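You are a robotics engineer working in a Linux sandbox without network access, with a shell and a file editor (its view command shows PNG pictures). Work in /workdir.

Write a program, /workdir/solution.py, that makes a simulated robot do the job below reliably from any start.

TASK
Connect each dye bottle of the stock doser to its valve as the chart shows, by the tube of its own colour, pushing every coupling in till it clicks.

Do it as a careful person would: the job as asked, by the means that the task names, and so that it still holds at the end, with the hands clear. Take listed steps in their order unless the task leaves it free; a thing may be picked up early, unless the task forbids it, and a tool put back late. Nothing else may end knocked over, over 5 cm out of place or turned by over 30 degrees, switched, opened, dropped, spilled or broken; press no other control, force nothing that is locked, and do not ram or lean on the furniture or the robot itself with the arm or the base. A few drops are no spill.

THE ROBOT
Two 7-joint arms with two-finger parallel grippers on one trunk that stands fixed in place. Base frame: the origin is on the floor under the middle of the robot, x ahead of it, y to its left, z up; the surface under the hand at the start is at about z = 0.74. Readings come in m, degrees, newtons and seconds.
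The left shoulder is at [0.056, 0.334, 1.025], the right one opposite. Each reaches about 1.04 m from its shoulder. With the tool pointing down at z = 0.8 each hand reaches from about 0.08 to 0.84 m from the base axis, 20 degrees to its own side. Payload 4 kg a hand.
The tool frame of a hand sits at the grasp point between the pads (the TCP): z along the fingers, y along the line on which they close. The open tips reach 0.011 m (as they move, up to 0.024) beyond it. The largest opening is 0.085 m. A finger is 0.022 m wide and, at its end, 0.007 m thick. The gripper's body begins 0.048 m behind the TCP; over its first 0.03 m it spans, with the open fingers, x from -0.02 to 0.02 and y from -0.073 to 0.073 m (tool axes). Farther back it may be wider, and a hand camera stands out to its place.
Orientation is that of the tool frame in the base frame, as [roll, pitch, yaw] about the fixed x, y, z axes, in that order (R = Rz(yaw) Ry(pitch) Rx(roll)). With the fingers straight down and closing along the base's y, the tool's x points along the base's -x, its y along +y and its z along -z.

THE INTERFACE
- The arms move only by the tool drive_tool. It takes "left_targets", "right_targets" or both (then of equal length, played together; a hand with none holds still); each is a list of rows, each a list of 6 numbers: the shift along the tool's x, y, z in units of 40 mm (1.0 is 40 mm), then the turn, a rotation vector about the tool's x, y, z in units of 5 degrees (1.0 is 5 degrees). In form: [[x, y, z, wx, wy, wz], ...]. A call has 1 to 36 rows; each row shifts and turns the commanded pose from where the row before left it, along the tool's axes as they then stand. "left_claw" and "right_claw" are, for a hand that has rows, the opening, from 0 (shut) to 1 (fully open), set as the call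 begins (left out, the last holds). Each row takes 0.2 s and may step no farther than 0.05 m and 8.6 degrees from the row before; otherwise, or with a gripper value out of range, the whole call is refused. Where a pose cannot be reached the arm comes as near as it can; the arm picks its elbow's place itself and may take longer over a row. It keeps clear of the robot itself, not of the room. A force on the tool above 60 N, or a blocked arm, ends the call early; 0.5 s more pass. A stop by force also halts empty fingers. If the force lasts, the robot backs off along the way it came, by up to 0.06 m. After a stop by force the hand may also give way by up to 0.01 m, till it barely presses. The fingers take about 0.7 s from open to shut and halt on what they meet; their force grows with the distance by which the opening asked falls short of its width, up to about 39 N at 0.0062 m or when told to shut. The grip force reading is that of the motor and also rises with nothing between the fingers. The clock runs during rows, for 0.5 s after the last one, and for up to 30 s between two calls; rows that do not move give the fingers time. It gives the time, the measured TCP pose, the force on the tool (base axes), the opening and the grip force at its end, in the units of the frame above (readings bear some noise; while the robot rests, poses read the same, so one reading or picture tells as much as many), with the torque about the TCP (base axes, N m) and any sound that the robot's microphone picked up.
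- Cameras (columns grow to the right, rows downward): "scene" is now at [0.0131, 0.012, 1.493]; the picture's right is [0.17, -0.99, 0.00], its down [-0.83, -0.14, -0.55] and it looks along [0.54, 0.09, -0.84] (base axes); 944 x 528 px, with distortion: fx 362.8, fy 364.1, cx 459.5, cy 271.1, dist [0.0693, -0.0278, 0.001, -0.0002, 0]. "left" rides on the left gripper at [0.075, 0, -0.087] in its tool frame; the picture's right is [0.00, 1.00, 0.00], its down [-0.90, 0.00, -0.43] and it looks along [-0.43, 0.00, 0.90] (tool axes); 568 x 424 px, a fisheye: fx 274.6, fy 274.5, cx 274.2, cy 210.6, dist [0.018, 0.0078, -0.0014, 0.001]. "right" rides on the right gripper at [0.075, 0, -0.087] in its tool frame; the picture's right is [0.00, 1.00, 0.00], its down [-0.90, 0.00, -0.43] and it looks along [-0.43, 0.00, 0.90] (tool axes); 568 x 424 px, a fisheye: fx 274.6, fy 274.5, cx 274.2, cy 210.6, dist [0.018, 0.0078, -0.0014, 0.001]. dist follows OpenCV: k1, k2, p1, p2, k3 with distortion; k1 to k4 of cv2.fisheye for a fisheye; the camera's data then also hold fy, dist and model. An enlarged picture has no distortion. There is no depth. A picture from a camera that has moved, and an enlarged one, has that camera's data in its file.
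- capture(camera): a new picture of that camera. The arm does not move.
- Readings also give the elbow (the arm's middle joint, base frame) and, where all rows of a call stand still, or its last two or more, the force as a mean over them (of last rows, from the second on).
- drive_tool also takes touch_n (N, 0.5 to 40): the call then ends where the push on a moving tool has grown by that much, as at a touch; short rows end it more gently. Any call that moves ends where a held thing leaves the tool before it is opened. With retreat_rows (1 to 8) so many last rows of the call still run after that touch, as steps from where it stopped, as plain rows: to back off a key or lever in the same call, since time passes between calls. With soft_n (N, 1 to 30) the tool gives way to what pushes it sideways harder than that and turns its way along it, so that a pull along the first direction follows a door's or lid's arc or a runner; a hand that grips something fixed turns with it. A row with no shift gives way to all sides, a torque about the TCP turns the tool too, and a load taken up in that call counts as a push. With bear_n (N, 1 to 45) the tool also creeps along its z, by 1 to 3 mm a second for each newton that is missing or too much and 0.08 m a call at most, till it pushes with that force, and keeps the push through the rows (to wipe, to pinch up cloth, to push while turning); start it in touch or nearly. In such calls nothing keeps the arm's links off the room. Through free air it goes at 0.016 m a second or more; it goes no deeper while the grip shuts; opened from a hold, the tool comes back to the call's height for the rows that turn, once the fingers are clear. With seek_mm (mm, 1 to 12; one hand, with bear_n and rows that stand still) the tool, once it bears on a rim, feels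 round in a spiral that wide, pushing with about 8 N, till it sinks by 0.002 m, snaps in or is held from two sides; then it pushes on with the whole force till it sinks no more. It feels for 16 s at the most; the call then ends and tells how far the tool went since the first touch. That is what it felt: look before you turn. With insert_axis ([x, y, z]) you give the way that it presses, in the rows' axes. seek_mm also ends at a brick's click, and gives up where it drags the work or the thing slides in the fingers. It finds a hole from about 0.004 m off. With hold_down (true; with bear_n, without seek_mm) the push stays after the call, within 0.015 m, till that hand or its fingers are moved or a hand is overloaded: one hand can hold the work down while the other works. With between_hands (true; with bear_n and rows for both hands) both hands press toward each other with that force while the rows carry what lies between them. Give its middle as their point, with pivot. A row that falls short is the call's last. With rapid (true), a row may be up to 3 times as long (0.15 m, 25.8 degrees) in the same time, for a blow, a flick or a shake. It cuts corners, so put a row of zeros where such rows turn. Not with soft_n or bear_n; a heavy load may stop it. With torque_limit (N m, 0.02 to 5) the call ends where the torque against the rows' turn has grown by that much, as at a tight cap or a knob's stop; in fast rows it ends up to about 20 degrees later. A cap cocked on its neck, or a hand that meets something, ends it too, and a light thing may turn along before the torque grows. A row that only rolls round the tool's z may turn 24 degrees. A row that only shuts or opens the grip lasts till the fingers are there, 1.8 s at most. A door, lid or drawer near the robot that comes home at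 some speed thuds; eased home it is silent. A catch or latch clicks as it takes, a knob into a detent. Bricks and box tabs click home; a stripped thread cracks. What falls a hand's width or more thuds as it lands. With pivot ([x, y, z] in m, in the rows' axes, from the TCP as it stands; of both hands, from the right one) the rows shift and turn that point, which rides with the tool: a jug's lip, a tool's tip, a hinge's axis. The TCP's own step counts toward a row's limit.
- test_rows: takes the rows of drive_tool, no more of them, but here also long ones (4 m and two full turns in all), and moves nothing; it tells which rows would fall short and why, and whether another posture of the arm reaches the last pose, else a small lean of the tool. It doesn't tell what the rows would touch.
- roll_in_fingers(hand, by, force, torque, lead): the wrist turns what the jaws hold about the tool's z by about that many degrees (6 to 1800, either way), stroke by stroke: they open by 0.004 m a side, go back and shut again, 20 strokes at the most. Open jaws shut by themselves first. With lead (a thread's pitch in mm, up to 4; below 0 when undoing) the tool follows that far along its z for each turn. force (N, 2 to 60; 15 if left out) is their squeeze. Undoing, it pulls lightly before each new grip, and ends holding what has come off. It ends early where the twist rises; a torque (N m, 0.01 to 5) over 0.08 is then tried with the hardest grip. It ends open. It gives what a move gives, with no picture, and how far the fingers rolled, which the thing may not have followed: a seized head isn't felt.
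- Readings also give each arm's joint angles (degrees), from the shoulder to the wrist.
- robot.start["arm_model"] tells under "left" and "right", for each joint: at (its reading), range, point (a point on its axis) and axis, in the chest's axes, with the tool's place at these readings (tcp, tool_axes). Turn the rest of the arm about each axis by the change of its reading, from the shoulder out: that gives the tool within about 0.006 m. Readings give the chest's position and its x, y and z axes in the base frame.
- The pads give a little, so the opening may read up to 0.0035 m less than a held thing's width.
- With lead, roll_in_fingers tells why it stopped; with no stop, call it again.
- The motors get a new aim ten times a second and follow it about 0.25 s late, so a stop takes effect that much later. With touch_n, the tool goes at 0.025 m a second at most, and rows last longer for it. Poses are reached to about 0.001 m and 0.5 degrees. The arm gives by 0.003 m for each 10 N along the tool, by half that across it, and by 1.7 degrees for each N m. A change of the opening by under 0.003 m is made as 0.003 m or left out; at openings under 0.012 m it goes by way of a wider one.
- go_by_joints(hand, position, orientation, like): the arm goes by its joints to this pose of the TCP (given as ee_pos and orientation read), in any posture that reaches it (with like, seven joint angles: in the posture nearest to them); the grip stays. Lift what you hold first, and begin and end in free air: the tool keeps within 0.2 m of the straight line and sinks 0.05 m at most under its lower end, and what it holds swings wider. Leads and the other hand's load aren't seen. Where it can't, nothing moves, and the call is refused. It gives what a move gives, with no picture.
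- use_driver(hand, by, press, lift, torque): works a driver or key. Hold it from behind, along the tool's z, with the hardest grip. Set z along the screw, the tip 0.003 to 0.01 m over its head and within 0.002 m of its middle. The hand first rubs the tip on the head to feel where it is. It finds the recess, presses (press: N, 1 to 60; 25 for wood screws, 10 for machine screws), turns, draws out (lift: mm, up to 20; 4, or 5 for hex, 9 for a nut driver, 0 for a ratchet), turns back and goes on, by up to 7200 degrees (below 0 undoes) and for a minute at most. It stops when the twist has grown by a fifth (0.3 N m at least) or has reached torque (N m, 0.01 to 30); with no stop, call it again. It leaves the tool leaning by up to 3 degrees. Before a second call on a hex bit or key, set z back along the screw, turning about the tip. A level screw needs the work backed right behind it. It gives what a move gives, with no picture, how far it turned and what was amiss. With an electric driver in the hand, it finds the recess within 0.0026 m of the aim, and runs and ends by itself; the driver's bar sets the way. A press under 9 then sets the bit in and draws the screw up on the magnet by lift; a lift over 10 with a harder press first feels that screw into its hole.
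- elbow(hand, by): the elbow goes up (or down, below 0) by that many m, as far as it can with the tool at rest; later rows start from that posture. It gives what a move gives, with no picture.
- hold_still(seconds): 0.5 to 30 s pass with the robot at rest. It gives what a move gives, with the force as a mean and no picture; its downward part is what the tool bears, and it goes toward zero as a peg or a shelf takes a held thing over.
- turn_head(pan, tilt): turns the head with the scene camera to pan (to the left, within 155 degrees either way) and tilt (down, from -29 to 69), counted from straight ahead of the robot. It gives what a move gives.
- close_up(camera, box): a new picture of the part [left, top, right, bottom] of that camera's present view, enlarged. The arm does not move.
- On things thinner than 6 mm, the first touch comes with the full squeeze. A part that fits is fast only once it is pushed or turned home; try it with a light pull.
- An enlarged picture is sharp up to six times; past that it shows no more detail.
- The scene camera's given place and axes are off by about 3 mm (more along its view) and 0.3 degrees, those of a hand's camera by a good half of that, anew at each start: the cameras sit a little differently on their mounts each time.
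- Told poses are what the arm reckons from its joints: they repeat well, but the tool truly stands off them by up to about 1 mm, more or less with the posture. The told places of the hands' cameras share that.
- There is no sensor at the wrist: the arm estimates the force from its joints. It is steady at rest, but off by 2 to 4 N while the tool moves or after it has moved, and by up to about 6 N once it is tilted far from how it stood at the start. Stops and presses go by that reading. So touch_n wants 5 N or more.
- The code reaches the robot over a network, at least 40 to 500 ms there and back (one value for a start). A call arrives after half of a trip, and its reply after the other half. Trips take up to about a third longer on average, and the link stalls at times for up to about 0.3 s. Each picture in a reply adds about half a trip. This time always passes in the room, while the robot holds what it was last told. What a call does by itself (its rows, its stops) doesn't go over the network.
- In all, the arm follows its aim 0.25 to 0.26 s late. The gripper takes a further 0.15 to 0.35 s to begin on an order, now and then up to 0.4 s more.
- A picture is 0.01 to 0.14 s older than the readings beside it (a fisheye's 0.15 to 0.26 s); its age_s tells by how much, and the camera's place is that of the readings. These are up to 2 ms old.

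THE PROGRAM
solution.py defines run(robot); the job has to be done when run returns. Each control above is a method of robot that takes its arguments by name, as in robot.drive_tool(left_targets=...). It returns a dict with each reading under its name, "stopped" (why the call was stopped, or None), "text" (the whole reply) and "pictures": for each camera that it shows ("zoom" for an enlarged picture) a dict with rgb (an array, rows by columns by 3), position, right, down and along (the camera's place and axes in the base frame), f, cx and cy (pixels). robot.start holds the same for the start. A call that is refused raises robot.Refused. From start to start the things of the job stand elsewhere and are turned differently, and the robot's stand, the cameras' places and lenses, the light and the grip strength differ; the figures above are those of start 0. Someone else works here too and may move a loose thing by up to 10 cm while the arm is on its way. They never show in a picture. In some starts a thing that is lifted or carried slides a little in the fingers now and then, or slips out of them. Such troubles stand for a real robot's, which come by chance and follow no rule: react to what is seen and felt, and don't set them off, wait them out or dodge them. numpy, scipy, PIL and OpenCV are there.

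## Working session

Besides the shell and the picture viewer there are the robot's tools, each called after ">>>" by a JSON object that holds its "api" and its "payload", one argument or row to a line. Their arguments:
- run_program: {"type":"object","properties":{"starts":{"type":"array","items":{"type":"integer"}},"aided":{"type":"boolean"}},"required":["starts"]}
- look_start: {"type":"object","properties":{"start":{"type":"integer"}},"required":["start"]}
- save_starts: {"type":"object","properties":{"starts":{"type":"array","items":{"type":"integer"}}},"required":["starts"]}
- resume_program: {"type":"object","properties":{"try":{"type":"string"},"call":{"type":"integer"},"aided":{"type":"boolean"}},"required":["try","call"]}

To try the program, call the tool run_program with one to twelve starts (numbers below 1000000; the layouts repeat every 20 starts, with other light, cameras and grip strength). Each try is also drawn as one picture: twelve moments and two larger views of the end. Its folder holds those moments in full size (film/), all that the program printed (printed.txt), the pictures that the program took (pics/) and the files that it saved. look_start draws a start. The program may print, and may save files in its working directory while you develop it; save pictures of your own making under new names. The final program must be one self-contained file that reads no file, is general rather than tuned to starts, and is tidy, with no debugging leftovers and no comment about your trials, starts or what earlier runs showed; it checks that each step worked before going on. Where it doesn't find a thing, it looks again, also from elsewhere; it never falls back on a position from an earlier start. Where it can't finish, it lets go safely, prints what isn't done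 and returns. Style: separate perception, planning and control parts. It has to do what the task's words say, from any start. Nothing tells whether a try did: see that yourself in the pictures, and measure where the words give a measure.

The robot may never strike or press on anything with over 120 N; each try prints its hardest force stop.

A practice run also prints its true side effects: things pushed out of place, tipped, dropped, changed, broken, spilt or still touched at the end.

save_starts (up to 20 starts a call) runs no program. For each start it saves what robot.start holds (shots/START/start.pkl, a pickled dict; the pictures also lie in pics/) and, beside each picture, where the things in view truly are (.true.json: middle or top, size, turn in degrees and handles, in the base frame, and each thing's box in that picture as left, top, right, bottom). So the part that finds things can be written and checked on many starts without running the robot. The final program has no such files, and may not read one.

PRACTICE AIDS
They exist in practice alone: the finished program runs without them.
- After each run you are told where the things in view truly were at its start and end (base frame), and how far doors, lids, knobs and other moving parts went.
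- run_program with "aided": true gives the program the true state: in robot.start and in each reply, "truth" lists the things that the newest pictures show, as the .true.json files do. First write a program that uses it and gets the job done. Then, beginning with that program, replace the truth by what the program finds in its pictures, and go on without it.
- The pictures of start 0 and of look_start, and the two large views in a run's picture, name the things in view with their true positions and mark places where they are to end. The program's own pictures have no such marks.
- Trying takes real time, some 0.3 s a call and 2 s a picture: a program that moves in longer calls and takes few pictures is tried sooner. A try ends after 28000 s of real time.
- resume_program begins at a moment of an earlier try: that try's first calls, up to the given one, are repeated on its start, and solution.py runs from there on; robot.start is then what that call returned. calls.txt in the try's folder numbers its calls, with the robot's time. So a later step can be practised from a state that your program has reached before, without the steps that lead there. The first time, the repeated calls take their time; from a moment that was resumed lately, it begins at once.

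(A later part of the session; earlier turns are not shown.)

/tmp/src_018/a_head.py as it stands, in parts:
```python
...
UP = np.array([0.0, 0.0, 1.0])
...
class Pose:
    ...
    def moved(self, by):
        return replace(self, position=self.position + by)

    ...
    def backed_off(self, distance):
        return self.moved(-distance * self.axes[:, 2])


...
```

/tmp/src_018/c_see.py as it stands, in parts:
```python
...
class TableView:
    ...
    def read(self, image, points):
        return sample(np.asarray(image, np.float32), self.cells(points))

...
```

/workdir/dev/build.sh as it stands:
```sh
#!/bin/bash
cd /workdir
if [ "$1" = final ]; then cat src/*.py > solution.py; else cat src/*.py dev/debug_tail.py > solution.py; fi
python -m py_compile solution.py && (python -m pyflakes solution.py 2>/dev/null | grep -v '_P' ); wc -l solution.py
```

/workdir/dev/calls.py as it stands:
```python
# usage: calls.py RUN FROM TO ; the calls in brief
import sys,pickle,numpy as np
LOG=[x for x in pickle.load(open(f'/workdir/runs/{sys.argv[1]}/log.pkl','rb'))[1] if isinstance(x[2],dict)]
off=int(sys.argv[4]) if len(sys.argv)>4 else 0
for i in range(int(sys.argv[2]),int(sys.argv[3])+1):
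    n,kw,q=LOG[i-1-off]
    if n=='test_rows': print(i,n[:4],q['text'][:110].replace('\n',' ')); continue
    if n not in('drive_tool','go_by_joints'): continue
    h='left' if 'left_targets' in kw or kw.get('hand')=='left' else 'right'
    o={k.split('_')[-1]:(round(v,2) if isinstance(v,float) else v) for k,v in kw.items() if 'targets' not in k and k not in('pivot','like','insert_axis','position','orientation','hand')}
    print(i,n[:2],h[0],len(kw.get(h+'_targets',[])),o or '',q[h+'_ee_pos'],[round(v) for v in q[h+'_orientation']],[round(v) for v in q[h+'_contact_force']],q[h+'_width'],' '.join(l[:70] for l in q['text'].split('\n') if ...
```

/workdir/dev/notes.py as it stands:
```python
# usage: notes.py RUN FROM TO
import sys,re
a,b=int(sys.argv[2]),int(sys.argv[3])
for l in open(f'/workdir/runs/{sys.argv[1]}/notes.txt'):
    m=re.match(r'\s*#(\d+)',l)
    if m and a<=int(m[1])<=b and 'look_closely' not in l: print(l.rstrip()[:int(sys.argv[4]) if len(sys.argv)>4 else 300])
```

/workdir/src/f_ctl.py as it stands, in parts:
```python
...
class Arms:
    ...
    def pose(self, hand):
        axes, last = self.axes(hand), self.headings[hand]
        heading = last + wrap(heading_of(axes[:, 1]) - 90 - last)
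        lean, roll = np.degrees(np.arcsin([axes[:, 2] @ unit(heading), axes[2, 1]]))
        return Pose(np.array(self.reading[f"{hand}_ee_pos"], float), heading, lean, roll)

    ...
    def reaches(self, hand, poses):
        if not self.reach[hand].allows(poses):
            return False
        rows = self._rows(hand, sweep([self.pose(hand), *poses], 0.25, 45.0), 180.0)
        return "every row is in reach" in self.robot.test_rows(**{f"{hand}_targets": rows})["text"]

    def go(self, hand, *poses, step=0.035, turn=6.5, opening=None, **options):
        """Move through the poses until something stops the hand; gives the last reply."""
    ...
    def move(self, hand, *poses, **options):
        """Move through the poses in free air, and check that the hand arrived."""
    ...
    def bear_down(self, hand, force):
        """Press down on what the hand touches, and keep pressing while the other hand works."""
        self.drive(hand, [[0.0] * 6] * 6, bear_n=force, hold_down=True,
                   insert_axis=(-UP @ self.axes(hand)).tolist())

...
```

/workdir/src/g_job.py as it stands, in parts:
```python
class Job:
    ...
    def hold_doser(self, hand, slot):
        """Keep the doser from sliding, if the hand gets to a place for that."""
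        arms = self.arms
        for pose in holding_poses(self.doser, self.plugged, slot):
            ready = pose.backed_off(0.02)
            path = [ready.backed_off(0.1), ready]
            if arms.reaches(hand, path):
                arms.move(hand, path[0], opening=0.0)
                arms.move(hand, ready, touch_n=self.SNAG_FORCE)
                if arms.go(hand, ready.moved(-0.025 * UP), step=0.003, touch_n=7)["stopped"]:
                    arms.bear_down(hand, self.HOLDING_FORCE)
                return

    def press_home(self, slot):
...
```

```bash
cd /workdir; python - <<'EOF'
p='src/g_job.py'; s=open(p).read()
def rep(a,b):
    global s
    assert s.count(a)==1,(s.count(a),a)
    s=s.replace(a,b)
rep('''            ready = pose.backed_off(0.02)
            path = [ready.backed_off(0.1), ready]
            if arms.reaches(hand, path):
                arms.move(hand, path[0], opening=0.0)
                arms.move(hand, ready, touch_n=self.SNAG_FORCE)
                if arms.go(hand, ready.moved(-0.025 * UP), step=0.003, touch_n=7)["stopped"]:
                    arms.bear_down(hand, self.HOLDING_FORCE)
                return
''','''            if arms.reaches(hand, [pose.backed_off(0.12), pose]):
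                arms.move(hand, pose.backed_off(0.12), opening=0.0)
                arms.move(hand, pose.backed_off(0.02), touch_n=self.SNAG_FORCE)
                arms.go(hand, pose, step=0.003, touch_n=7)
                arms.bear_down(hand, self.HOLDING_FORCE)
                return
''')
open(p,'w').write(s)
EOF
dev/build.sh
```

```text
1811 solution.py
```

>>> {"api": "run_program", "payload": {
  "starts": [23,35,21,37,24,30,22,26,28,29,32,36],
  "aided": true
}}

```text
start 23: the program ran to its end; ended at 835 s after 431 calls; force stops 0; side effects: none; picture: runs/020_start23/film.png
truly, at the start (base frame, m): red dosing tube middle [0.433, 0.063, 0.743]; red coupling middle [0.416, 0.221, 0.748], turned 67.0 degrees; red coupling middle [0.45, 0.221, 0.748], turned 60.0 degrees; yellow dosing tube middle [0.525, 0.064, 0.745]; yellow coupling middle [0.5, -0.09, 0.748], turned 163.0 degrees; yellow coupling middle [0.47, -0.088, 0.748], turned 130.0 degrees; blue dosing tube middle [0.513, 0.072, 0.745]; blue coupling middle [0.493, 0.226, 0.748], turned 2.0 degrees; blue coupling middle [0.512, 0.231, 0.748], turned -7.0 degrees; black dosing tube middle [0.562, 0.085, 0.744]; black coupling middle [0.585, -0.072, 0.748], turned -107.0 degrees; black coupling middle [0.554, -0.074, 0.748], turned 126.0 degrees; stock doser middle [0.753, -0.055, 0.812], turned -95.0 degrees
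truly, at the end (base frame, m): red dosing tube middle [0.584, -0.015, 0.77]; red coupling middle [0.676, -0.21, 0.773], turned 71.0 degrees; red coupling middle [0.71, 0.159, 0.773], turned 80.0 degrees; yellow dosing tube middle [0.587, -0.053, 0.769]; yellow coupling middle [0.685, -0.115, 0.773], turned -90.0 degrees; yellow coupling middle [0.704, 0.108, 0.773], turned -94.0 degrees; blue dosing tube middle [0.58, -0.105, 0.77]; blue coupling middle [0.671, -0.258, 0.773], turned -98.0 degrees; blue coupling middle [0.7, 0.056, 0.773], turned -95.0 degrees; black dosing tube middle [0.566, -0.112, 0.776]; black coupling middle [0.696, 0.004, 0.773], turned 85.0 degrees; black coupling middle [0.68, -0.162, 0.773], turned 77.0 degrees
All four tubes are connected.

start 35: the program ran to its end; ended at 1556 s after 713 calls; force stops 0; side effects: none; picture: runs/020_start35/film.png
truly, at the start (base frame, m): red dosing tube middle [0.378, -0.05, 0.743]; red coupling middle [0.365, 0.12, 0.748], turned -146.0 degrees; red coupling middle [0.441, 0.089, 0.748], turned 159.0 degrees; yellow dosing tube middle [0.387, -0.057, 0.746]; yellow coupling middle [0.446, -0.206, 0.748], turned 178.0 degrees; yellow coupling middle [0.405, -0.214, 0.748], turned 168.0 degrees; blue dosing tube middle [0.551, -0.032, 0.745]; blue coupling middle [0.618, 0.102, 0.748], turned -125.0 degrees; blue coupling middle [0.591, 0.125, 0.749], turned 24.0 degrees; black dosing tube middle [0.518, -0.019, 0.743]; black coupling middle [0.535, -0.177, 0.748], turned -65.0 degrees; black coupling middle [0.501, -0.177, 0.748], turned -132.0 degrees; stock doser middle [0.719, -0.099, 0.812], turned -86.0 degrees
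truly, at the end (base frame, m): red dosing tube middle [0.495, 0.03, 0.767]; red coupling middle [0.642, 0.106, 0.773], turned -97.0 degrees; red coupling middle [0.568, -0.003, 0.756], turned 44.0 degrees; yellow dosing tube middle [0.537, -0.08, 0.763]; yellow coupling middle [0.658, -0.168, 0.773], turned -79.0 degrees; yellow coupling middle [0.645, 0.055, 0.773], turned 90.0 degrees; blue dosing tube middle [0.509, -0.109, 0.755]; blue coupling middle [0.633, -0.178, 0.748], turned 120.0 degrees; blue coupling middle [0.649, 0.003, 0.773], turned 90.0 degrees; black dosing tube middle [0.521, -0.133, 0.757]; black coupling middle [0.663, -0.216, 0.773], turned -66.0 degrees; black coupling middle [0.652, -0.049, 0.773], turned -52.0 degrees
Not done: the red tube at its valve, the blue tube at its valve.

start 21: the program ran to its end; ended at 1168 s after 568 calls; force stops 0; side effects: none; picture: runs/020_start21/film.png
truly, at the start (base frame, m): red dosing tube middle [0.294, 0.117, 0.746]; red coupling middle [0.265, 0.274, 0.748], turned -128.0 degrees; red coupling middle [0.3, 0.276, 0.748], turned -134.0 degrees; yellow dosing tube middle [0.281, 0.122, 0.743]; yellow coupling middle [0.371, 0.009, 0.748], turned 13.0 degrees; yellow coupling middle [0.327, -0.043, 0.748], turned -141.0 degrees; blue dosing tube middle [0.528, 0.113, 0.743]; blue coupling middle [0.467, 0.259, 0.748], turned -175.0 degrees; blue coupling middle [0.5, 0.269, 0.748], turned -173.0 degrees; black dosing tube middle [0.411, 0.093, 0.743]; black coupling middle [0.413, -0.066, 0.748], turned -43.0 degrees; black coupling middle [0.38, -0.063, 0.748], turned 176.0 degrees; stock doser middle [0.62, 0.011, 0.812], turned -84.0 degrees
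truly, at the end (base frame, m): red dosing tube middle [0.495, 0.006, 0.777]; red coupling middle [0.581, -0.156, 0.773], turned -83.0 degrees; red coupling middle [0.536, 0.211, 0.773], turned -84.0 degrees; yellow dosing tube middle [0.478, -0.031, 0.765]; yellow coupling middle [0.542, 0.16, 0.773], turned -82.0 degrees; yellow coupling middle [0.569, -0.062, 0.773], turned -45.0 degrees; blue dosing tube middle [0.498, -0.012, 0.759]; blue coupling middle [0.549, 0.109, 0.773], turned 114.0 degrees; blue coupling middle [0.587, -0.204, 0.773], turned 96.0 degrees; black dosing tube middle [0.45, -0.027, 0.752]; black coupling middle [0.575, -0.109, 0.773], turned 95.0 degrees; black coupling middle [0.555, 0.057, 0.773], turned 95.0 degrees
All four tubes are connected.

start 37: the program ran to its end; ended at 759 s after 393 calls; force stops 0; side effects: none; picture: runs/020_start37/film.png
truly, at the start (base frame, m): red dosing tube middle [0.382, 0.012, 0.743]; red coupling middle [0.368, 0.168, 0.748], turned 18.0 degrees; red coupling middle [0.4, 0.171, 0.748], turned 86.0 degrees; yellow dosing tube middle [0.296, -0.055, 0.727]; yellow coupling middle [0.439, 0.008, 0.748], turned -129.0 degrees; yellow coupling middle [0.454, -0.063, 0.752], turned -109.0 degrees; blue dosing tube middle [0.474, 0.013, 0.743]; blue coupling middle [0.456, 0.171, 0.749], turned 76.0 degrees; blue coupling middle [0.49, 0.171, 0.748], turned 62.0 degrees; black dosing tube middle [0.534, 0.005, 0.743]; black coupling middle [0.538, -0.154, 0.748], turned -56.0 degrees; black coupling middle [0.504, -0.151, 0.748], turned -126.0 degrees; stock doser middle [0.697, -0.092, 0.812], turned -88.0 degrees
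truly, at the end (base frame, m): red dosing tube middle [0.529, -0.081, 0.767]; red coupling middle [0.639, -0.256, 0.773], turned -83.0 degrees; red coupling middle [0.626, 0.115, 0.773], turned 90.0 degrees; yellow dosing tube middle [0.497, -0.073, 0.758]; yellow coupling middle [0.628, 0.063, 0.773], turned 92.0 degrees; yellow coupling middle [0.635, -0.16, 0.773], turned 90.0 degrees; blue dosing tube middle [0.522, -0.141, 0.76]; blue coupling middle [0.642, -0.303, 0.773], turned -69.0 degrees; blue coupling middle [0.63, 0.011, 0.773], turned 90.0 degrees; black dosing tube middle [0.501, -0.123, 0.755]; black coupling middle [0.638, -0.208, 0.773], turned -86.0 degrees; black coupling middle [0.632, -0.041, 0.773], turned 65.0 degrees
All four tubes are connected.

start 24: the program ran to its end; ended at 744 s after 399 calls; force stops 0; side effects: none; picture: runs/020_start24/film.png
truly, at the start (base frame, m): red dosing tube middle [0.315, 0.026, 0.743]; red coupling middle [0.302, 0.184, 0.748], turned 75.0 degrees; red coupling middle [0.326, 0.183, 0.748], turned 133.0 degrees; yellow dosing tube middle [0.366, 0.054, 0.743]; yellow coupling middle [0.394, -0.102, 0.748], turned -19.0 degrees; yellow coupling middle [0.36, -0.104, 0.748], turned -105.0 degrees; blue dosing tube middle [0.442, 0.069, 0.75]; blue coupling middle [0.416, 0.224, 0.748], turned -168.0 degrees; blue coupling middle [0.468, 0.225, 0.749], turned 175.0 degrees; black dosing tube middle [0.436, 0.068, 0.744]; black coupling middle [0.488, -0.085, 0.749], turned -35.0 degrees; black coupling middle [0.446, -0.088, 0.748], turned 176.0 degrees; stock doser middle [0.651, -0.047, 0.812], turned -75.0 degrees
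truly, at the end (base frame, m): red dosing tube middle [0.503, -0.072, 0.762]; red coupling middle [0.632, -0.218, 0.773], turned 136.0 degrees; red coupling middle [0.539, 0.141, 0.773], turned 102.0 degrees; yellow dosing tube middle [0.493, -0.077, 0.765]; yellow coupling middle [0.608, -0.125, 0.773], turned 103.0 degrees; yellow coupling middle [0.552, 0.09, 0.773], turned 98.0 degrees; blue dosing tube middle [0.521, -0.135, 0.77]; blue coupling middle [0.643, -0.265, 0.773], turned -76.0 degrees; blue coupling middle [0.565, 0.04, 0.773], turned -76.0 degrees; black dosing tube middle [0.494, -0.173, 0.765]; black coupling middle [0.577, -0.011, 0.773], turned -74.0 degrees; black coupling middle [0.62, -0.172, 0.773], turned -74.0 degrees
All four tubes are connected.

start 30: the program ran to its end; ended at 925 s after 437 calls; force stops 0; side effects: none; picture: runs/020_start30/film.png
truly, at the start (base frame, m): red dosing tube middle [0.276, -0.033, 0.743]; red coupling middle [0.258, 0.123, 0.748], turned -2.0 degrees; red coupling middle [0.276, 0.125, 0.748], turned 9.0 degrees; yellow dosing tube middle [0.263, -0.046, 0.743]; yellow coupling middle [0.306, -0.199, 0.748], turned -9.0 degrees; yellow coupling middle [0.272, -0.205, 0.748], turned -93.0 degrees; blue dosing tube middle [0.404, -0.036, 0.75]; blue coupling middle [0.373, 0.118, 0.748], turned -164.0 degrees; blue coupling middle [0.413, 0.121, 0.75], turned -177.0 degrees; black dosing tube middle [0.362, -0.043, 0.745]; black coupling middle [0.489, -0.142, 0.748], turned 154.0 degrees; black coupling middle [0.433, -0.188, 0.748], turned 174.0 degrees; stock doser middle [0.62, -0.121, 0.812], turned -98.0 degrees
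truly, at the end (base frame, m): red dosing tube middle [0.449, -0.08, 0.766]; red coupling middle [0.536, -0.272, 0.773], turned 82.0 degrees; red coupling middle [0.585, 0.095, 0.773], turned -115.0 degrees; yellow dosing tube middle [0.465, -0.094, 0.76]; yellow coupling middle [0.549, -0.177, 0.773], turned -96.0 degrees; yellow coupling middle [0.578, 0.043, 0.773], turned 78.0 degrees; blue dosing tube middle [0.454, -0.146, 0.758]; blue coupling middle [0.529, -0.32, 0.773], turned 86.0 degrees; blue coupling middle [0.572, -0.008, 0.773], turned -97.0 degrees; black dosing tube middle [0.432, -0.15, 0.764]; black coupling middle [0.543, -0.225, 0.773], turned -82.0 degrees; black coupling middle [0.564, -0.059, 0.773], turned 80.0 degrees
All four tubes are connected.

start 22: the program ran to its end; ended at 764 s after 410 calls; force stops 0; side effects: none; picture: runs/020_start22/film.png
truly, at the start (base frame, m): red dosing tube middle [0.324, -0.084, 0.745]; red coupling middle [0.325, 0.072, 0.748], turned -72.0 degrees; red coupling middle [0.346, 0.073, 0.748], turned 146.0 degrees; yellow dosing tube middle [0.299, -0.106, 0.744]; yellow coupling middle [0.401, -0.227, 0.748], turned 42.0 degrees; yellow coupling middle [0.353, -0.259, 0.748], turned 44.0 degrees; blue dosing tube middle [0.421, -0.089, 0.744]; blue coupling middle [0.407, 0.072, 0.748], turned -84.0 degrees; blue coupling middle [0.445, 0.064, 0.748], turned 171.0 degrees; black dosing tube middle [0.42, -0.102, 0.746]; black coupling middle [0.497, -0.239, 0.748], turned -170.0 degrees; black coupling middle [0.453, -0.26, 0.748], turned -176.0 degrees; stock doser middle [0.643, -0.193, 0.812], turned -77.0 degrees
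truly, at the end (base frame, m): red dosing tube middle [0.464, -0.203, 0.772]; red coupling middle [0.616, -0.364, 0.773], turned 104.0 degrees; red coupling middle [0.536, -0.002, 0.773], turned 103.0 degrees; yellow dosing tube middle [0.46, -0.205, 0.756]; yellow coupling middle [0.595, -0.27, 0.773], turned 7.0 degrees; yellow coupling middle [0.547, -0.053, 0.773], turned -56.0 degrees; blue dosing tube middle [0.473, -0.269, 0.766]; blue coupling middle [0.626, -0.411, 0.773], turned 102.0 degrees; blue coupling middle [0.559, -0.103, 0.773], turned 102.0 degrees; black dosing tube middle [0.441, -0.271, 0.753]; black coupling middle [0.569, -0.154, 0.773], turned -76.0 degrees; black coupling middle [0.606, -0.317, 0.773], turned 92.0 degrees; stock doser middle [0.644, -0.193, 0.812], turned -77.0 degrees
All four tubes are connected.

start 26: the program ran to its end; ended at 934 s after 416 calls; force stops 0; side effects: none; picture: runs/020_start26/film.png
truly, at the start (base frame, m): red dosing tube middle [0.32, -0.035, 0.745]; red coupling middle [0.303, 0.129, 0.748], turned -162.0 degrees; red coupling middle [0.353, 0.115, 0.748], turned 180.0 degrees; yellow dosing tube middle [0.314, -0.049, 0.745]; yellow coupling middle [0.389, -0.189, 0.748], turned 100.0 degrees; yellow coupling middle [0.35, -0.204, 0.748], turned 134.0 degrees; blue dosing tube middle [0.423, -0.037, 0.743]; blue coupling middle [0.406, 0.121, 0.748], turned 128.0 degrees; blue coupling middle [0.44, 0.121, 0.748], turned 64.0 degrees; black dosing tube middle [0.47, -0.031, 0.743]; black coupling middle [0.494, -0.188, 0.748], turned -48.0 degrees; black coupling middle [0.46, -0.189, 0.748], turned -120.0 degrees; stock doser middle [0.654, -0.104, 0.812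], turned -90.0 degrees
truly, at the end (base frame, m): red dosing tube middle [0.476, -0.085, 0.769]; red coupling middle [0.592, -0.265, 0.773], turned -93.0 degrees; red coupling middle [0.593, 0.106, 0.773], turned -90.0 degrees; yellow dosing tube middle [0.471, -0.056, 0.755]; yellow coupling middle [0.593, -0.169, 0.773], turned 81.0 degrees; yellow coupling middle [0.594, 0.054, 0.773], turned 88.0 degrees; blue dosing tube middle [0.47, -0.139, 0.761]; blue coupling middle [0.593, -0.313, 0.773], turned -82.0 degrees; blue coupling middle [0.593, 0.002, 0.773], turned 88.0 degrees; black dosing tube middle [0.492, -0.098, 0.758]; black coupling middle [0.593, -0.217, 0.773], turned -87.0 degrees; black coupling middle [0.593, -0.051, 0.773], turned -90.0 degrees
All four tubes are connected.

start 28: the program ran to its end; ended at 735 s after 408 calls; force stops 0; side effects: none; picture: runs/020_start28/film.png
truly, at the start (base frame, m): red dosing tube middle [0.334, 0.069, 0.745]; red coupling middle [0.324, 0.227, 0.748], turned 179.0 degrees; red coupling middle [0.351, 0.226, 0.748], turned 177.0 degrees; yellow dosing tube middle [0.288, 0.04, 0.742]; yellow coupling middle [0.378, -0.089, 0.748], turned 34.0 degrees; yellow coupling middle [0.345, -0.111, 0.748], turned 26.0 degrees; blue dosing tube middle [0.423, 0.063, 0.743]; blue coupling middle [0.406, 0.221, 0.748], turned 128.0 degrees; blue coupling middle [0.44, 0.221, 0.748], turned 64.0 degrees; black dosing tube middle [0.487, 0.05, 0.743]; black coupling middle [0.477, -0.109, 0.748], turned -61.0 degrees; black coupling middle [0.443, -0.103, 0.748], turned -132.0 degrees; stock doser middle [0.658, -0.056, 0.812], turned -75.0 degrees
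truly, at the end (base frame, m): red dosing tube middle [0.503, -0.094, 0.781]; red coupling middle [0.639, -0.228, 0.773], turned 109.0 degrees; red coupling middle [0.543, 0.13, 0.773], turned 106.0 degrees; yellow dosing tube middle [0.512, -0.067, 0.76]; yellow coupling middle [0.614, -0.135, 0.773], turned 102.0 degrees; yellow coupling middle [0.556, 0.08, 0.773], turned 103.0 degrees; blue dosing tube middle [0.511, -0.122, 0.764]; blue coupling middle [0.651, -0.274, 0.773], turned 104.0 degrees; blue coupling middle [0.57, 0.03, 0.773], turned -75.0 degrees; black dosing tube middle [0.462, -0.143, 0.75]; black coupling middle [0.583, -0.02, 0.773], turned 76.0 degrees; black coupling middle [0.627, -0.181, 0.773], turned 98.0 degrees
All four tubes are connected.

start 29: the program ran to its end; ended at 1122 s after 607 calls; force stops 0; side effects: none; picture: runs/020_start29/film.png
truly, at the start (base frame, m): red dosing tube middle [0.376, -0.031, 0.745]; red coupling middle [0.302, 0.116, 0.748], turned 27.0 degrees; red coupling middle [0.348, 0.12, 0.748], turned 5.0 degrees; yellow dosing tube middle [0.403, -0.061, 0.746]; yellow coupling middle [0.379, -0.218, 0.748], turned 136.0 degrees; yellow coupling middle [0.334, -0.204, 0.748], turned 134.0 degrees; blue dosing tube middle [0.429, -0.044, 0.746]; blue coupling middle [0.417, 0.115, 0.748], turned -123.0 degrees; blue coupling middle [0.443, 0.111, 0.748], turned -172.0 degrees; black dosing tube middle [0.446, -0.032, 0.744]; black coupling middle [0.49, -0.185, 0.748], turned -83.0 degrees; black coupling middle [0.454, -0.19, 0.748], turned 134.0 degrees; stock doser middle [0.65, -0.103, 0.812], turned -82.0 degrees
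truly, at the end (base frame, m): red dosing tube middle [0.515, -0.13, 0.767]; red coupling middle [0.637, -0.271, 0.773], turned -78.0 degrees; red coupling middle [0.559, 0.092, 0.773], turned -77.0 degrees; yellow dosing tube middle [0.504, -0.123, 0.762]; yellow coupling middle [0.619, -0.177, 0.773], turned 101.0 degrees; yellow coupling middle [0.57, 0.041, 0.773], turned 101.0 degrees; blue dosing tube middle [0.556, -0.173, 0.766]; blue coupling middle [0.65, -0.317, 0.773], turned 101.0 degrees; blue coupling middle [0.582, -0.009, 0.773], turned 103.0 degrees; black dosing tube middle [0.479, -0.165, 0.754]; black coupling middle [0.629, -0.223, 0.773], turned -39.0 degrees; black coupling middle [0.593, -0.06, 0.773], turned 96.0 degrees
Not done: the red tube at its valve.

start 32: the program ran to its end; ended at 2019 s after 1008 calls; force stops 0; side effects: none; picture: runs/020_start32/film.png
truly, at the start (base frame, m): red dosing tube middle [0.367, 0.072, 0.743]; red coupling middle [0.355, 0.23, 0.748], turned 59.0 degrees; red coupling middle [0.389, 0.228, 0.748], turned 24.0 degrees; yellow dosing tube middle [0.434, 0.038, 0.743]; yellow coupling middle [0.476, -0.104, 0.748], turned -173.0 degrees; yellow coupling middle [0.429, -0.13, 0.749], turned -77.0 degrees; blue dosing tube middle [0.473, 0.062, 0.745]; blue coupling middle [0.455, 0.219, 0.748], turned -108.0 degrees; blue coupling middle [0.49, 0.221, 0.748], turned 155.0 degrees; black dosing tube middle [0.527, 0.06, 0.743]; black coupling middle [0.541, -0.098, 0.748], turned -54.0 degrees; black coupling middle [0.507, -0.097, 0.748], turned -121.0 degrees; stock doser middle [0.69, -0.011, 0.812], turned -97.0 degrees
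truly, at the end (base frame, m): red dosing tube middle [0.523, 0.253, 0.682]; red coupling middle [0.647, 0.206, 0.773], turned -97.0 degrees; yellow dosing tube middle [0.513, 0.019, 0.768]; yellow coupling middle [0.618, -0.067, 0.773], turned 62.0 degrees; yellow coupling middle [0.646, 0.154, 0.773], turned 76.0 degrees; blue dosing tube middle [0.507, -0.034, 0.771]; blue coupling middle [0.601, -0.21, 0.773], turned 86.0 degrees; blue coupling middle [0.64, 0.102, 0.773], turned 82.0 degrees; black dosing tube middle [0.498, -0.034, 0.762]; black coupling middle [0.613, -0.115, 0.773], turned 62.0 degrees; black coupling middle [0.634, 0.05, 0.773], turned -80.0 degrees
Not done: the red tube at its valve.

start 36: the program ran to its end; ended at 727 s after 399 calls; force stops 0; side effects: none; picture: runs/020_start36/film.png
truly, at the start (base frame, m): red dosing tube middle [0.371, -0.1, 0.743]; red coupling middle [0.346, 0.056, 0.748], turned 79.0 degrees; red coupling middle [0.38, 0.058, 0.748], turned 75.0 degrees; yellow dosing tube middle [0.422, -0.1, 0.743]; yellow coupling middle [0.458, -0.254, 0.748], turned -7.0 degrees; yellow coupling middle [0.425, -0.259, 0.748], turned -71.0 degrees; blue dosing tube middle [0.473, -0.087, 0.743]; blue coupling middle [0.456, 0.071, 0.748], turned 125.0 degrees; blue coupling middle [0.49, 0.071, 0.748], turned 91.0 degrees; black dosing tube middle [0.502, -0.093, 0.744]; black coupling middle [0.545, -0.249, 0.749], turned -131.0 degrees; black coupling middle [0.522, -0.245, 0.748], turned 104.0 degrees
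truly, at the end (base frame, m): red dosing tube middle [0.534, -0.17, 0.761]; red coupling middle [0.664, -0.341, 0.773], turned -85.0 degrees; red coupling middle [0.608, 0.026, 0.773], turned 96.0 degrees; yellow dosing tube middle [0.554, -0.098, 0.758]; yellow coupling middle [0.65, -0.246, 0.773], turned -77.0 degrees; yellow coupling middle [0.616, -0.026, 0.773], turned 98.0 degrees; blue dosing tube middle [0.544, -0.25, 0.757]; blue coupling middle [0.672, -0.388, 0.773], turned -77.0 degrees; blue coupling middle [0.624, -0.077, 0.773], turned 89.0 degrees; black dosing tube middle [0.513, -0.227, 0.753]; black coupling middle [0.658, -0.293, 0.773], turned 91.0 degrees; black coupling middle [0.632, -0.129, 0.773], turned 86.0 degrees
All four tubes are connected.
```

```bash
cd /workdir; python dev/brief.py '020_*' | cut -c1-1500
```

```text
== 020_start21 t=1167 | 1#17 blaV r-94 body1.1 p17 | 2#59 blaB r-89 p19 | 3#102 yelB l-16 SEEK p26 | 4#144 yelV r-67 p19 | 5#185 bluB l106 pin1.5 !left arm was stopped: stopped in !left arm was stopped: stopped in !left arm was stopped: stopped in | 6#210 bluB l128 pin1.5 laid | 7#234 bluB l128 !left arm was stopped: stopped in !left arm was stopped: stopped in laid | 8#258 bluB l103 p17 | 9#299 bluV r-204 !right arm was stopped: stopped i !right arm was stopped: stopped i laid | 10#326 bluV r-52 body2.3 !right arm was stopped: stopped i !right arm was stopped: stopped i laid | 11#351 drawblu r36 !there is no room for at blue tub | 12#366 bluV r-38 !right arm was stopped: stopped i !right arm was stopped: stopped i laid | 13#391 redB l84 pin1.5 laid | 14#414 redB l84 SEEK p23 | 15#455 redV l90 pin1.5 laid | 16#478 redV l91 p22 | 17#526 bluV r-5 p18
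    All four tubes are connected.
== 020_start22 t=763 | 1#17 blaB r-72 p20 | 2#59 blaV r-68 p20 | 3#102 yelV r-60 pin1.5 laid | 4#125 yelV r-60 p19 | 5#167 yelB r-71 p19 | 6#211 bluB l89 p26 | 7#257 bluV r-269 p15 | 8#301 redB l89 pin1.7 laid | 9#324 redB l86 p20 | 10#368 redV r-246 p16
    All four tubes are connected.
== 020_start23 t=834 | 1#17 blaB r-86 body1.2 p18 | 2#59 blaV r-86 p16 | 3#100 yelV r-97 tube2.8 laid | 4#123 yelV r-93 p25 | 5#167 yelB l286~ p20 | 6#209 bluB l113 tube2.1 laid | 7#232 bluB l106 p17 | 8#277 bluV r-264 p15 | 9#321 redB l96 pin2.0 laid | 10#344 redB l93 p22 | 11#388 redV r-252~ p19
    All four tubes are connected.
== 020_start24 t=744 | 1#17 blaB r-78 p19 | 2#57 blaV r-72 p20 | 3#98 yelV r-87 body1.2 SEEK p25 | 4#136 yelB r-90 p18 | 5#179 bluB l106 SEEK p28NOCLICK | #221 HOLD p23 | 7#250 bluV r-274 p17 | 8#293 redB l92 pin2.0 laid | 9#316 redB l89 p18 | 10#360 redV r98~ p15
    All four tubes are connected.
== 020_start26 t=933 | 1#16 blaV r-87 p19 | 2#55 blaB r-83 p28NOCLICK | #93 HOLD p19 | 4#122 yelV r-66 p31NOCLICK | #168 HOLD p10 | 6#185 yelB r-94 p18 | 7#225 bluB l86 SEEK p27NOCLICK | #263 HOLD p18 | 9#286 bluV r70 SEEK p21 | 10#332 redB l86 p21 | 11#375 redV r-247 p20
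    All four tubes are connected.
== 020_start28 t=734 | 1#16 blaB r-99 p18 | 2#61 blaV r-90 p20 | 3#105 yelV r-62 pin2.4 laid | 4#128 yelV r-59 p20 | 5#169 yelB r-70 p14 | 6#212 bluB l84 body1.1 p19 | 7#256 bluV r68 p18 | 8#298 redB l105 pin1.6 laid | 9#322 redB l98 p18 | 10#364 redV r-214 p25
    All four tubes are connected.
== 020_start29 t=1121 | 1#16 blaV r-82 p19 | 2#57 blaB r-69 p26 | 3#99 yelV r-106 p20 | 4#142 yelB r-114 p18 | 5#184 bluB l86 p18 | 6#229 bluV r-267 p15 | 7#273 redB l105 body1.2 p21 | 8#318 redV r-244 p27NOCLICK | 9#358 redV r-23 tube2.1 laid | 10#381 redV r-43 !red slid in fingers !red slid in laid | 11#407 redV r-36 p27NOCLICK | 12#442 drawred r-74 tube2.1 laid | 13#465 redV r-86 p28NOCLICK | #510 HOLD DOSER5 p36NOCLICK | #546 HOLD DOSER11 p35NOCLICK | #577 HOLD DOSER17 p35NOCLICK
    Not done: the red tube at its valve.
== 020_start30 t=925 | 1#16 blaV r-43 p21 | 2#60 blaB r-48 p18 | 3#103 yelV r-78 p17 | 4#146 yelB r-89~ p15 | 5#190 bluB l91 p17 | 6#232 bluV r88 !there is no room for at blue tub | 7#248 bluV r88 pin3.9 !did not shut cleanly on blue tub !did not shut cleanly on blue tub | 8#272 drawblu l-92 !there is no room for at blue tub | 9#288 bluV r88 pin4.2 laid | 10#312 bluV r78 p16 | 11#353 redB l105 p17 | 12#394 redV r-208 p18
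    All four tubes are connected.
== 020_start32 t=2002 | 1#17 blaV r-89 p18 | 2#60 blaB r-82 p19 | 3#104 yelV r-91 p18 | 4#147 yelB l-79~ p16 | 5#186 bluB l83 SEEK p21 | 6#227 bluV r-273~ p21 | 7#272 redB l87 SEEK p19 <s8: 7+0> | 8#320 findred l-15 tube2.1 laid <s9: 7+0> | 9#351 findred l-51 tube2.1 !left arm was stopped: stopped in !left arm was stopped: stopped in laid <s10: 7+0> | 10#388 findred l277 tube2.1 !left arm was stopped: stopped in !left arm was stopped: stopped in laid <s11: 7+0> | 11#427 findred l285 tube2.8 !left arm was stopped: stopped in !left arm was stopped: stopped in laid <s12: 7+0> | 12#463 findred l64 tube2.1 !left arm was stopped: stopped in !left arm was stopped: stopped in laid <s13: 6+1> | 13#497 redB l-5 SEEK p23 <s14: 7+0> | 14#545 findred l-32 tube2.1 laid <s15: 7+0> | 15#576 findred l-57 tube2.1 !left arm was stopped: stopped in !left arm was stopped: stopped in laid <s16: 7+0> | 16#613 findred l285 tube2.1 !left arm was stopped: stopped in !left arm was stopped: stopped in laid <s17: 7+0> | 17#652 findred l271 tube2.1 !left arm was stopped: stopped in !left arm was stopped: stopped in !left arm was stopped: stopped in <s18: 7+0> | 18#690 findred l270 tube2.1 !left arm was stopped: stopped in !left arm was stopped: stopped in !left arm was stopped: stopped in <s19: 7+0> | 19#728 findred l270 tube2.1 !left arm was stopped: stopped in !left arm was stopped: stopped in laid <s20: 7+0> | 20#767 findred l-23 tube2.1 laid <s21: 7+0> | 21#798 findred l46 tube2.1 !left arm was stoppe
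    Not done: the red tube at its valve.
== 020_start35 t=1555 | 1#16 blaV r-89 p16 | 2#56 blaB r-88 p20 | 3#97 yelV r-74 p19 | 4#138 yelB r-86 p21 | 5#179 bluB l57 !there is no room for at blue tub | 6#194 bluB l78 pin1.9 laid | 7#217 bluB l90 p19 | 8#259 bluV r61 !there is no room for at blue tub | 9#274 bluV r61 !there is no room for at blue tub | 10#289 drawblu r68 tube2.3 laid | 11#313 bluV r27~ !there is no room for at blue tub | 12#328 redB l78 pin1.7 laid | 13#351 redB l76 pin1.7 laid | 14#374 bluV r26~ tube6.5 !did not shut cleanly on blue tub !did not shut cleanly on blue tub | 15#394 drawblu r12 tube2.7 laid | 16#420 redB l77 !there is no room for at red tube | 17#435 redB l82 p16 <s18: 6+1> | 18#485 bluV r-12 tube6.9 !right arm was stopped: stopped i !right arm was stopped: stopped i !right arm was stopped: stopped i <s19: 6+1> | 19#518 findred r50 !there is no room for at red tube <s20: 6+1> | 20#541 drawblu r-19 tube6.5 !right arm was stopped: stopped i !right arm was stopped: stopped i !right arm was stopped: stopped i <s21: 6+0> | 21#574 findblu r11 !there is no room for at blue tub <s22: 6+1> | 22#597 bluV r-228 !blue is not where it was seen <s23: 6+0> | 23#622 findblu r11 !there is no room for at blue tub <s24: 6+0> | 24#645 findblu r11 !there is no room for at blue tub <s25: 6+0> | 25#668 findred l59 tube2.1 laid | 26#691 redV l93(via) tube2.5 laid
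    Not done: the red tube at its valve, the blue tube at its valve.
== 020_start36 t=726 | 1#17 blaV r-80 pin2.2 laid | 2#40 blaV r-81 pin1.5 laid | 3#63 blaV r-82 p15 | 4#104 blaB r-72 p17 | 5#144 yelV r-77 body1.0 p16 | 6#184 yelB r-86 p16 | 7#228 bluB l90 p18 | 8#271 bluV r77 p17 | 9#312 redB l93 p20 | 10#357 redV r-256 p18
    All four tubes are connected.
== 020_start37 t=758 | 1#16 blaV r-94 p18 | 2#59 blaB r-89 p17 | 3#102 yelV r-5 p27NOCLICK | 4#137 yelV r10 p20 | 5#179 yelB l68 p15 | 6#220 bluB l88 p17 | 7#262 bluV r76 p17 | 8#304 redB l88 body1.1 p18 | 9#350 redV r-264 p19
    All four tubes are connected.
```

```bash
cd /workdir; python dev/notes.py 020_start29 329 357 250 | grep -v 'do\[\|choose'; python dev/calls.py 020_start29 336 352 | cut -c1-200; echo; python dev/notes.py 020_start29 476 545 250 | grep -v 'do\[\|choose';  python dev/calls.py 020_start29 484 540 | cut -c1-150 | awk 'NR%1==0' | head -60
```

```text
#330-334 pick[right G(r8.5,d5.5,l12,r0,o27,c0.00) red(0.290,0.018,0.7485,116,0,s1.48) red(0.289,0.016,0.7485,116,0,s1.46)] -> H(0.6,17.9,12.3) P(0.2907,0.0150,0.7661,-244.4,12.3) w0.0167 g36.0 F[-1.4, -1.9, 2.0] t594.3 err(3.2,-1.0,0.5,tilt90,dip0)
#334-337 carry[right P(0.5367,-0.2814,0.7906,8.4,12.3)] -> None P(0.5374,-0.2816,0.7910,8.7,12.3) w0.0167 g36.5 F[-1.0, -1.0, 2.9] t616.0
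#337-339 check_hold[right H(0.6,17.9,12.3) red] -> [pic H(1.2,17.8,14.3)] geo err(2.1,0.3,-0.5,tilt84,dip0) new err(1.5,0.3,-0.9,tilt84,dip2) read [-0.0012 4 0.3328]
#340-341 enter[right D(0.5865,-0.1111,8.44) -0.1615 H(1.2,17.8,14.3)] -> True P(0.5707,-0.2766,0.7911,8.6,14.5) w0.0167 g35.6 F[-4.2, -1.1, 2.1] t621.0
#341-353 push_home[right -0.1615 H(1.2,17.8,14.3) 27 0.0281] -> None n12 peak27 gap-14.7 NOCLICK
#334-354 plug_in[right red -0.1615 H(0.6,17.9,12.3)] -> None P(0.5790,-0.2754,0.7913,8.5,14.3) w0.0265 g0.1 F[-0.9, -1.1, 1.0] t632.8
#354-356 withdraw[right] -> None P(0.3995,-0.4794,1.0196,-45.2,0.2) w0.0851 g0.0 F[-2.3, -0.3, -0.1] t649.9
#356-357 survey[] -> None plugged [-0.2095, -0.1135, -0.0655, 0.054, 0.106, 0.158, 0.21] red(0.566,-0.274,0.7485,-23,0,s0.81)L98
336 dr r 24 {'n': 14} [0.5084, -0.2465, 0.8356] [180, 12, 158] [-2, -1, 1] 0.0167 
337 dr r 8 {'n': 14} [0.5374, -0.2816, 0.791] [-180, 12, -171] [-1, -1, 3] 0.0167 
340 dr r 2  [0.5524, -0.2782, 0.7895] [180, 14, -171] [-4, 0, 2] 0.0167 
341 dr r 10 {'n': 10} [0.5707, -0.2766, 0.7911] [180, 14, -171] [-4, -1, 2] 0.0167 
342 dr r 1  [0.5727, -0.2765, 0.7912] [180, 15, -171] [-3, -1, 2] 0.0167 
343 dr r 1  [0.574, -0.2762, 0.7914] [180, 14, -171] [-4, -1, 1] 0.0167 
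344 dr r 1  [0.5766, -0.2758, 0.7914] [180, 14, -171] [-4, -1, 1] 0.0167 
345 dr r 1  [0.5766, -0.2758, 0.7915] [180, 14, -171] [-9, -2, 4] 0.0167 
346 dr r 1  [0.5773, -0.2757, 0.7914] [180, 14, -172] [-11, -1, 3] 0.0167 
347 dr r 1  [0.5778, -0.2756, 0.7915] [180, 14, -172] [-14, -2, 4] 0.0167 
348 dr r 1  [0.5781, -0.2757, 0.7911] [180, 14, -171] [-16, -1, 2] 0.0167 
349 dr r 1  [0.5784, -0.2756, 0.7912] [180, 14, -171] [-21, -3, 4] 0.0167 
350 dr r 1  [0.5785, -0.2757, 0.7913] [-180, 14, -171] [-26, -3, 6] 0.0167 
351 dr r 1  [0.5789, -0.2753, 0.7912] [-180, 14, -172] [-26, -4, 4] 0.0167 
352 dr r 1  [0.579, -0.2752, 0.7913] [-180, 14, -172] [-30, -4, 4] 0.0167 

#476-480 pick[right G(r8.5,d6.8,l-6,r0,o27,c0.00) red(0.359,-0.270,0.7568,-78,18,s1.23) red(0.361,-0.275,0.7485,-86,0,s1.15)] -> H(0.6,16.9,12.1) P(0.3599,-0.2719,0.7735,-77.6,-5.9) w0.0167 g36.1 F[-1.7, -0.2, 0.2] t864.1 err(-0.7,-0.7,1.2,tilt73,dip
#480-481 carry[right P(0.5370,-0.2813,0.7896,8.4,12.1)] -> None P(0.5364,-0.2811,0.7896,8.5,12.1) w0.0167 g35.8 F[-2.2, -0.2, 2.1] t876.0
#481-483 check_hold[right H(0.6,16.9,12.1) red] -> [pic H(0.8,16.8,11.6)] geo err(-1.1,0.0,0.3,tilt91,dip-0) new err(-1.3,0.0,0.4,tilt91,dip-1) read [-0.0004 -1 0.4556]
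#484-485 enter[right D(0.5872,-0.1110,8.44) -0.1615 H(0.8,16.8,11.6)] -> True P(0.5725,-0.2765,0.7904,8.5,11.5) w0.0167 g35.4 F[-4.3, -0.4, 0.6] t880.8
#485-503 push_home[right -0.1615 H(0.8,16.8,11.6) 27 0.02773] -> None n18 peak28 gap-26.9 NOCLICK
#480-504 plug_in[right red -0.1615 H(0.6,16.9,12.1)] -> None P(0.5908,-0.2734,0.7906,8.1,10.5) w0.0265 g0.0 F[-3.7, -1.2, 0.0] t898.2
#504-506 withdraw[right] -> None P(0.4010,-0.4810,1.0193,-44.9,-0.1) w0.0851 g0.0 F[-1.1, -0.5, 0.8] t915.6
#506-507 survey[] -> None plugged [-0.2095, -0.1615, -0.1135, -0.0655, 0.054, 0.106, 0.158, 0.21]
#510-515 hold_doser[left -0.1615] -> None P(0.5995,-0.0936,0.8235,8.3,15.3) w0.0 g28.8 F[-7.2, 7.5, 23.9] t939.0
  #526 doser truth ([0.65, -0.102, 0.812], -82.0)
  #527 doser truth ([0.651, -0.102, 0.812], -82.0)
  #528 doser truth ([0.652, -0.102, 0.812], -81.0)
  #531 doser truth ([0.653, -0.102, 0.812], -81.0)
  #532 doser truth ([0.654, -0.102, 0.812], -81.0)
  #534 doser truth ([0.655, -0.101, 0.812], -81.0)
  #535 doser truth ([0.656, -0.101, 0.812], -80.0)
  #536 doser truth ([0.657, -0.101, 0.812], -80.0)
#516-537 push_home[right -0.1615 H(-3.9,19.3,12.0) 35 0.026] -> None n21 peak36 gap-46.1 NOCLICK
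#540-542 withdraw[right] -> None P(0.3992,-0.4794,1.0204,-45.3,0.1) w0.0851 g0.0 F[-0.7, -1.3, -0.4] t985.1
#507-542 press_home[-0.1615] -> None
#542-543 survey[] -> None plugged [-0.2095, -0.1615, -0.1135, -0.0655, 0.054, 0.106, 0.158, 0.21]
#543-572 press_home[-0.1615] -> None
484 dr r 2  [0.5545, -0.2791, 0.7889] [180, 12, -172] [-3, 0, 1] 0.0167 
485 dr r 9 {'n': 10} [0.5725, -0.2765, 0.7904] [180, 12, -172] [-4, 0, 1] 0.0167 
486 dr r 1  [0.5739, -0.2765, 0.7906] [180, 12, -172] [-4, 0, 1] 0.0167 
487 dr r 1  [0.5751, -0.2761, 0.7901] [180, 11, -172] [-7, -1, 1] 0.0167 
488 dr r 1  [0.5757, -0.2762, 0.7903] [180, 11, -172] [-8, -2, 2] 0.0167 
489 dr r 1  [0.5765, -0.2756, 0.7902] [180, 12, -172] [-10, -1, 2] 0.0167 
490 dr r 1  [0.58, -0.2752, 0.7903] [180, 12, -172] [-8, -1, 2] 0.0167 
491 dr r 1  [0.5811, -0.2751, 0.7903] [180, 12, -172] [-9, -1, 1] 0.0167 
492 dr r 1  [0.5823, -0.2747, 0.7905] [180, 11, -172] [-10, -2, 1] 0.0167 
493 dr r 1  [0.5832, -0.2745, 0.7906] [-180, 11, -172] [-13, -3, 3] 0.0167 
494 dr r 1  [0.5837, -0.2745, 0.7907] [-180, 11, -172] [-16, -3, 3] 0.0167 
495 dr r 1  [0.5844, -0.2746, 0.7903] [-180, 11, -172] [-19, -3, 4] 0.0167 
496 dr r 1  [0.5849, -0.2748, 0.7903] [180, 11, -171] [-21, -4, 3] 0.0167 
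497 dr r 1  [0.5852, -0.2747, 0.7904] [180, 11, -172] [-24, -4, 3] 0.0167 
498 dr r 1  [0.5903, -0.2739, 0.7906] [180, 11, -172] [-18, -3, 1] 0.0167 
499 dr r 1  [0.5908, -0.2738, 0.7906] [180, 11, -172] [-20, -3, 2] 0.0167 
500 dr r 1  [0.5913, -0.2738, 0.7906] [180, 11, -172] [-24, -3, 2] 0.0167 
501 dr r 1  [0.5917, -0.2737, 0.7907] [-180, 11, -172] [-26, -4, 2] 0.0167 
502 dr r 1  [0.5924, -0.2736, 0.7908] [-180, 10, -172] [-30, -4, 3] 0.0167 
503 dr r 1  [0.5919, -0.2734, 0.7907] [-180, 11, -172] [-9, -1, -3] 0.0167 
504 dr r 2 {'claw': 0.31} [0.5908, -0.2734, 0.7906] [180, 10, -172] [-4, -1, 0] 0.0265 
505 dr r 1 {'n': 14} [0.5928, -0.2746, 0.8095] [-180, 12, -172] [-2, -2, 0] 0.0265 
506 dr r 14 {'n': 14, 'claw': 1.0} [0.401, -0.481, 1.0193] [-180, 0, 135] [-1, 0, 1] 0.0851 
508 dr r 9 {'claw': 0.34} [0.5614, -0.2784, 0.9107] [-180, 12, -171] [-3, -2, -1] 0.0288 
509 dr r 3 {'n': 14} [0.5808, -0.2743, 0.8157] [180, 12, -172] [-2, -2, 2] 0.0288 
510 dr r 9 {'n': 10} [0.5869, -0.2753, 0.7932] [-180, 12, -172] [-4, -1, 4] 0.0288 
511 test every row is in reach
512 dr l 17 {'claw': 0.0} [0.5638, -0.0695, 0.9421] [-165, 14, -168] [1, 0, -1] 0.0 
513 dr l 3 {'n': 14} [0.5933, -0.0906, 0.8498] [-165, 15, -168] [0, 0, 0] 0.0 
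514 dr l 7 {'n': 7} [0.5992, -0.0943, 0.8301] [-164, 14, -168] [0, -1, 0] 0.0 
515 dr l 6 {'n': 25, 'down': True} [0.5995, -0.0936, 0.8235] [-164, 15, -168] [-7, 8, 24] 0.0 
516 dr r 2 {'claw': 0.0} [0.5855, -0.2742, 0.7929] [-180, 12, -172] [-4, 0, 2] 0.0167 
517 dr r 1  [0.5856, -0.2742, 0.793] [-180, 12, -172] [-8, -1, 4] 0.0167 
518 dr r 1  [0.5856, -0.2742, 0.793] [-180, 12, -172] [-11, -1, 3] 0.0167 
519 dr r 1  [0.5856, -0.274, 0.7928] [-180, 12, -172] [-16, -3, 4] 0.0167 
520 dr r 1  [0.586, -0.274, 0.7929] [-180, 11, -172] [-18, -4, 3] 0.0167 
521 dr r 1  [0.5869, -0.274, 0.7931] [-180, 11, -172] [-22, -4, 4] 0.0167 
522 dr r 1  [0.5872, -0.274, 0.7931] [-180, 11, -172] [-24, -4, 3] 0.0167 
523 dr r 1  [0.5873, -0.2736, 0.793] [-180, 11, -172] [-26, -6, 4] 0.0167 
524 dr r 1  [0.5874, -0.2737, 0.7932] [-180, 11, -172] [-30, -6, 4] 0.0167 
525 dr r 1  [0.5876, -0.2737, 0.7932] [-180, 11, -172] [-33, -6, 5] 0.0167 
526 dr r 1  [0.5892, -0.2734, 0.7935] [-180, 11, -172] [-35, -6, 5] 0.0167 
527 dr r 1  [0.5917, -0.2733, 0.794] [-180, 11, -172] [-32, -6, 3] 0.0167 
528 dr r 1  [0.5932, -0.2733, 0.7939] [-180, 11, -172] [-32, -6, 4] 0.0167 
529 dr r 1  [0.5946, -0.2732, 0.7941] [-180, 11, -172] [-32, -5, 2] 0.0167 
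530 dr r 1  [0.5957, -0.2729, 0.7941] [-180, 11, -172] [-34, -7, 3] 0.0167 
531 dr r 1  [0.5983, -0.2725, 0.7943] [-180, 10, -172] [-34, -7, 3] 0.0167 
532 dr r 1  [0.6006, -0.2725, 0.7945] [-180, 10, -171] [-34, -7, 4] 0.0167 
533 dr r 1  [0.6018, -0.2725, 0.7944] [-180, 10, -171] [-35, -6, 1] 0.0167 
534 dr r 1  [0.6036, -0.2724, 0.7944] [-180, 10, -171] [-35, -8, 2] 0.0167 
535 dr r 1  [0.6047, -0.2724, 0.7945] [-180, 10, -171] [-36, -8, 2] 0.0167 
536 dr r 1  [0.607, -0.2722, 0.7948] [-180, 10, -171] [-38, -7, 2] 0.0167 
537 dr r 1  [0.6061, -0.2725, 0.7947] [-180, 11, -171] [-11, -3, -4] 0.0167 
538 dr r 2 {'claw': 0.31} [0.6057, -0.2736, 0.7948] [-179, 10, -171] [-3, -2, 1] 0.0268 
539 dr l 3  [0.5701, -0.0723, 0.8954] [-164, 15, -167] [-1, 0, -1] 0.0 
540 dr l 20  [0.4001, 0.4797, 1.0215] [-180, 0, -135] [0, 0, 0] 0.0 
```

```bash
cd /workdir; python dev/sheet.py 4 480 020.29:survey:8,9,13,14 020.29:hand:10,11,12,13 020.37:survey:3,4 020.37:hand:5,6
```

```text
(no output)
```

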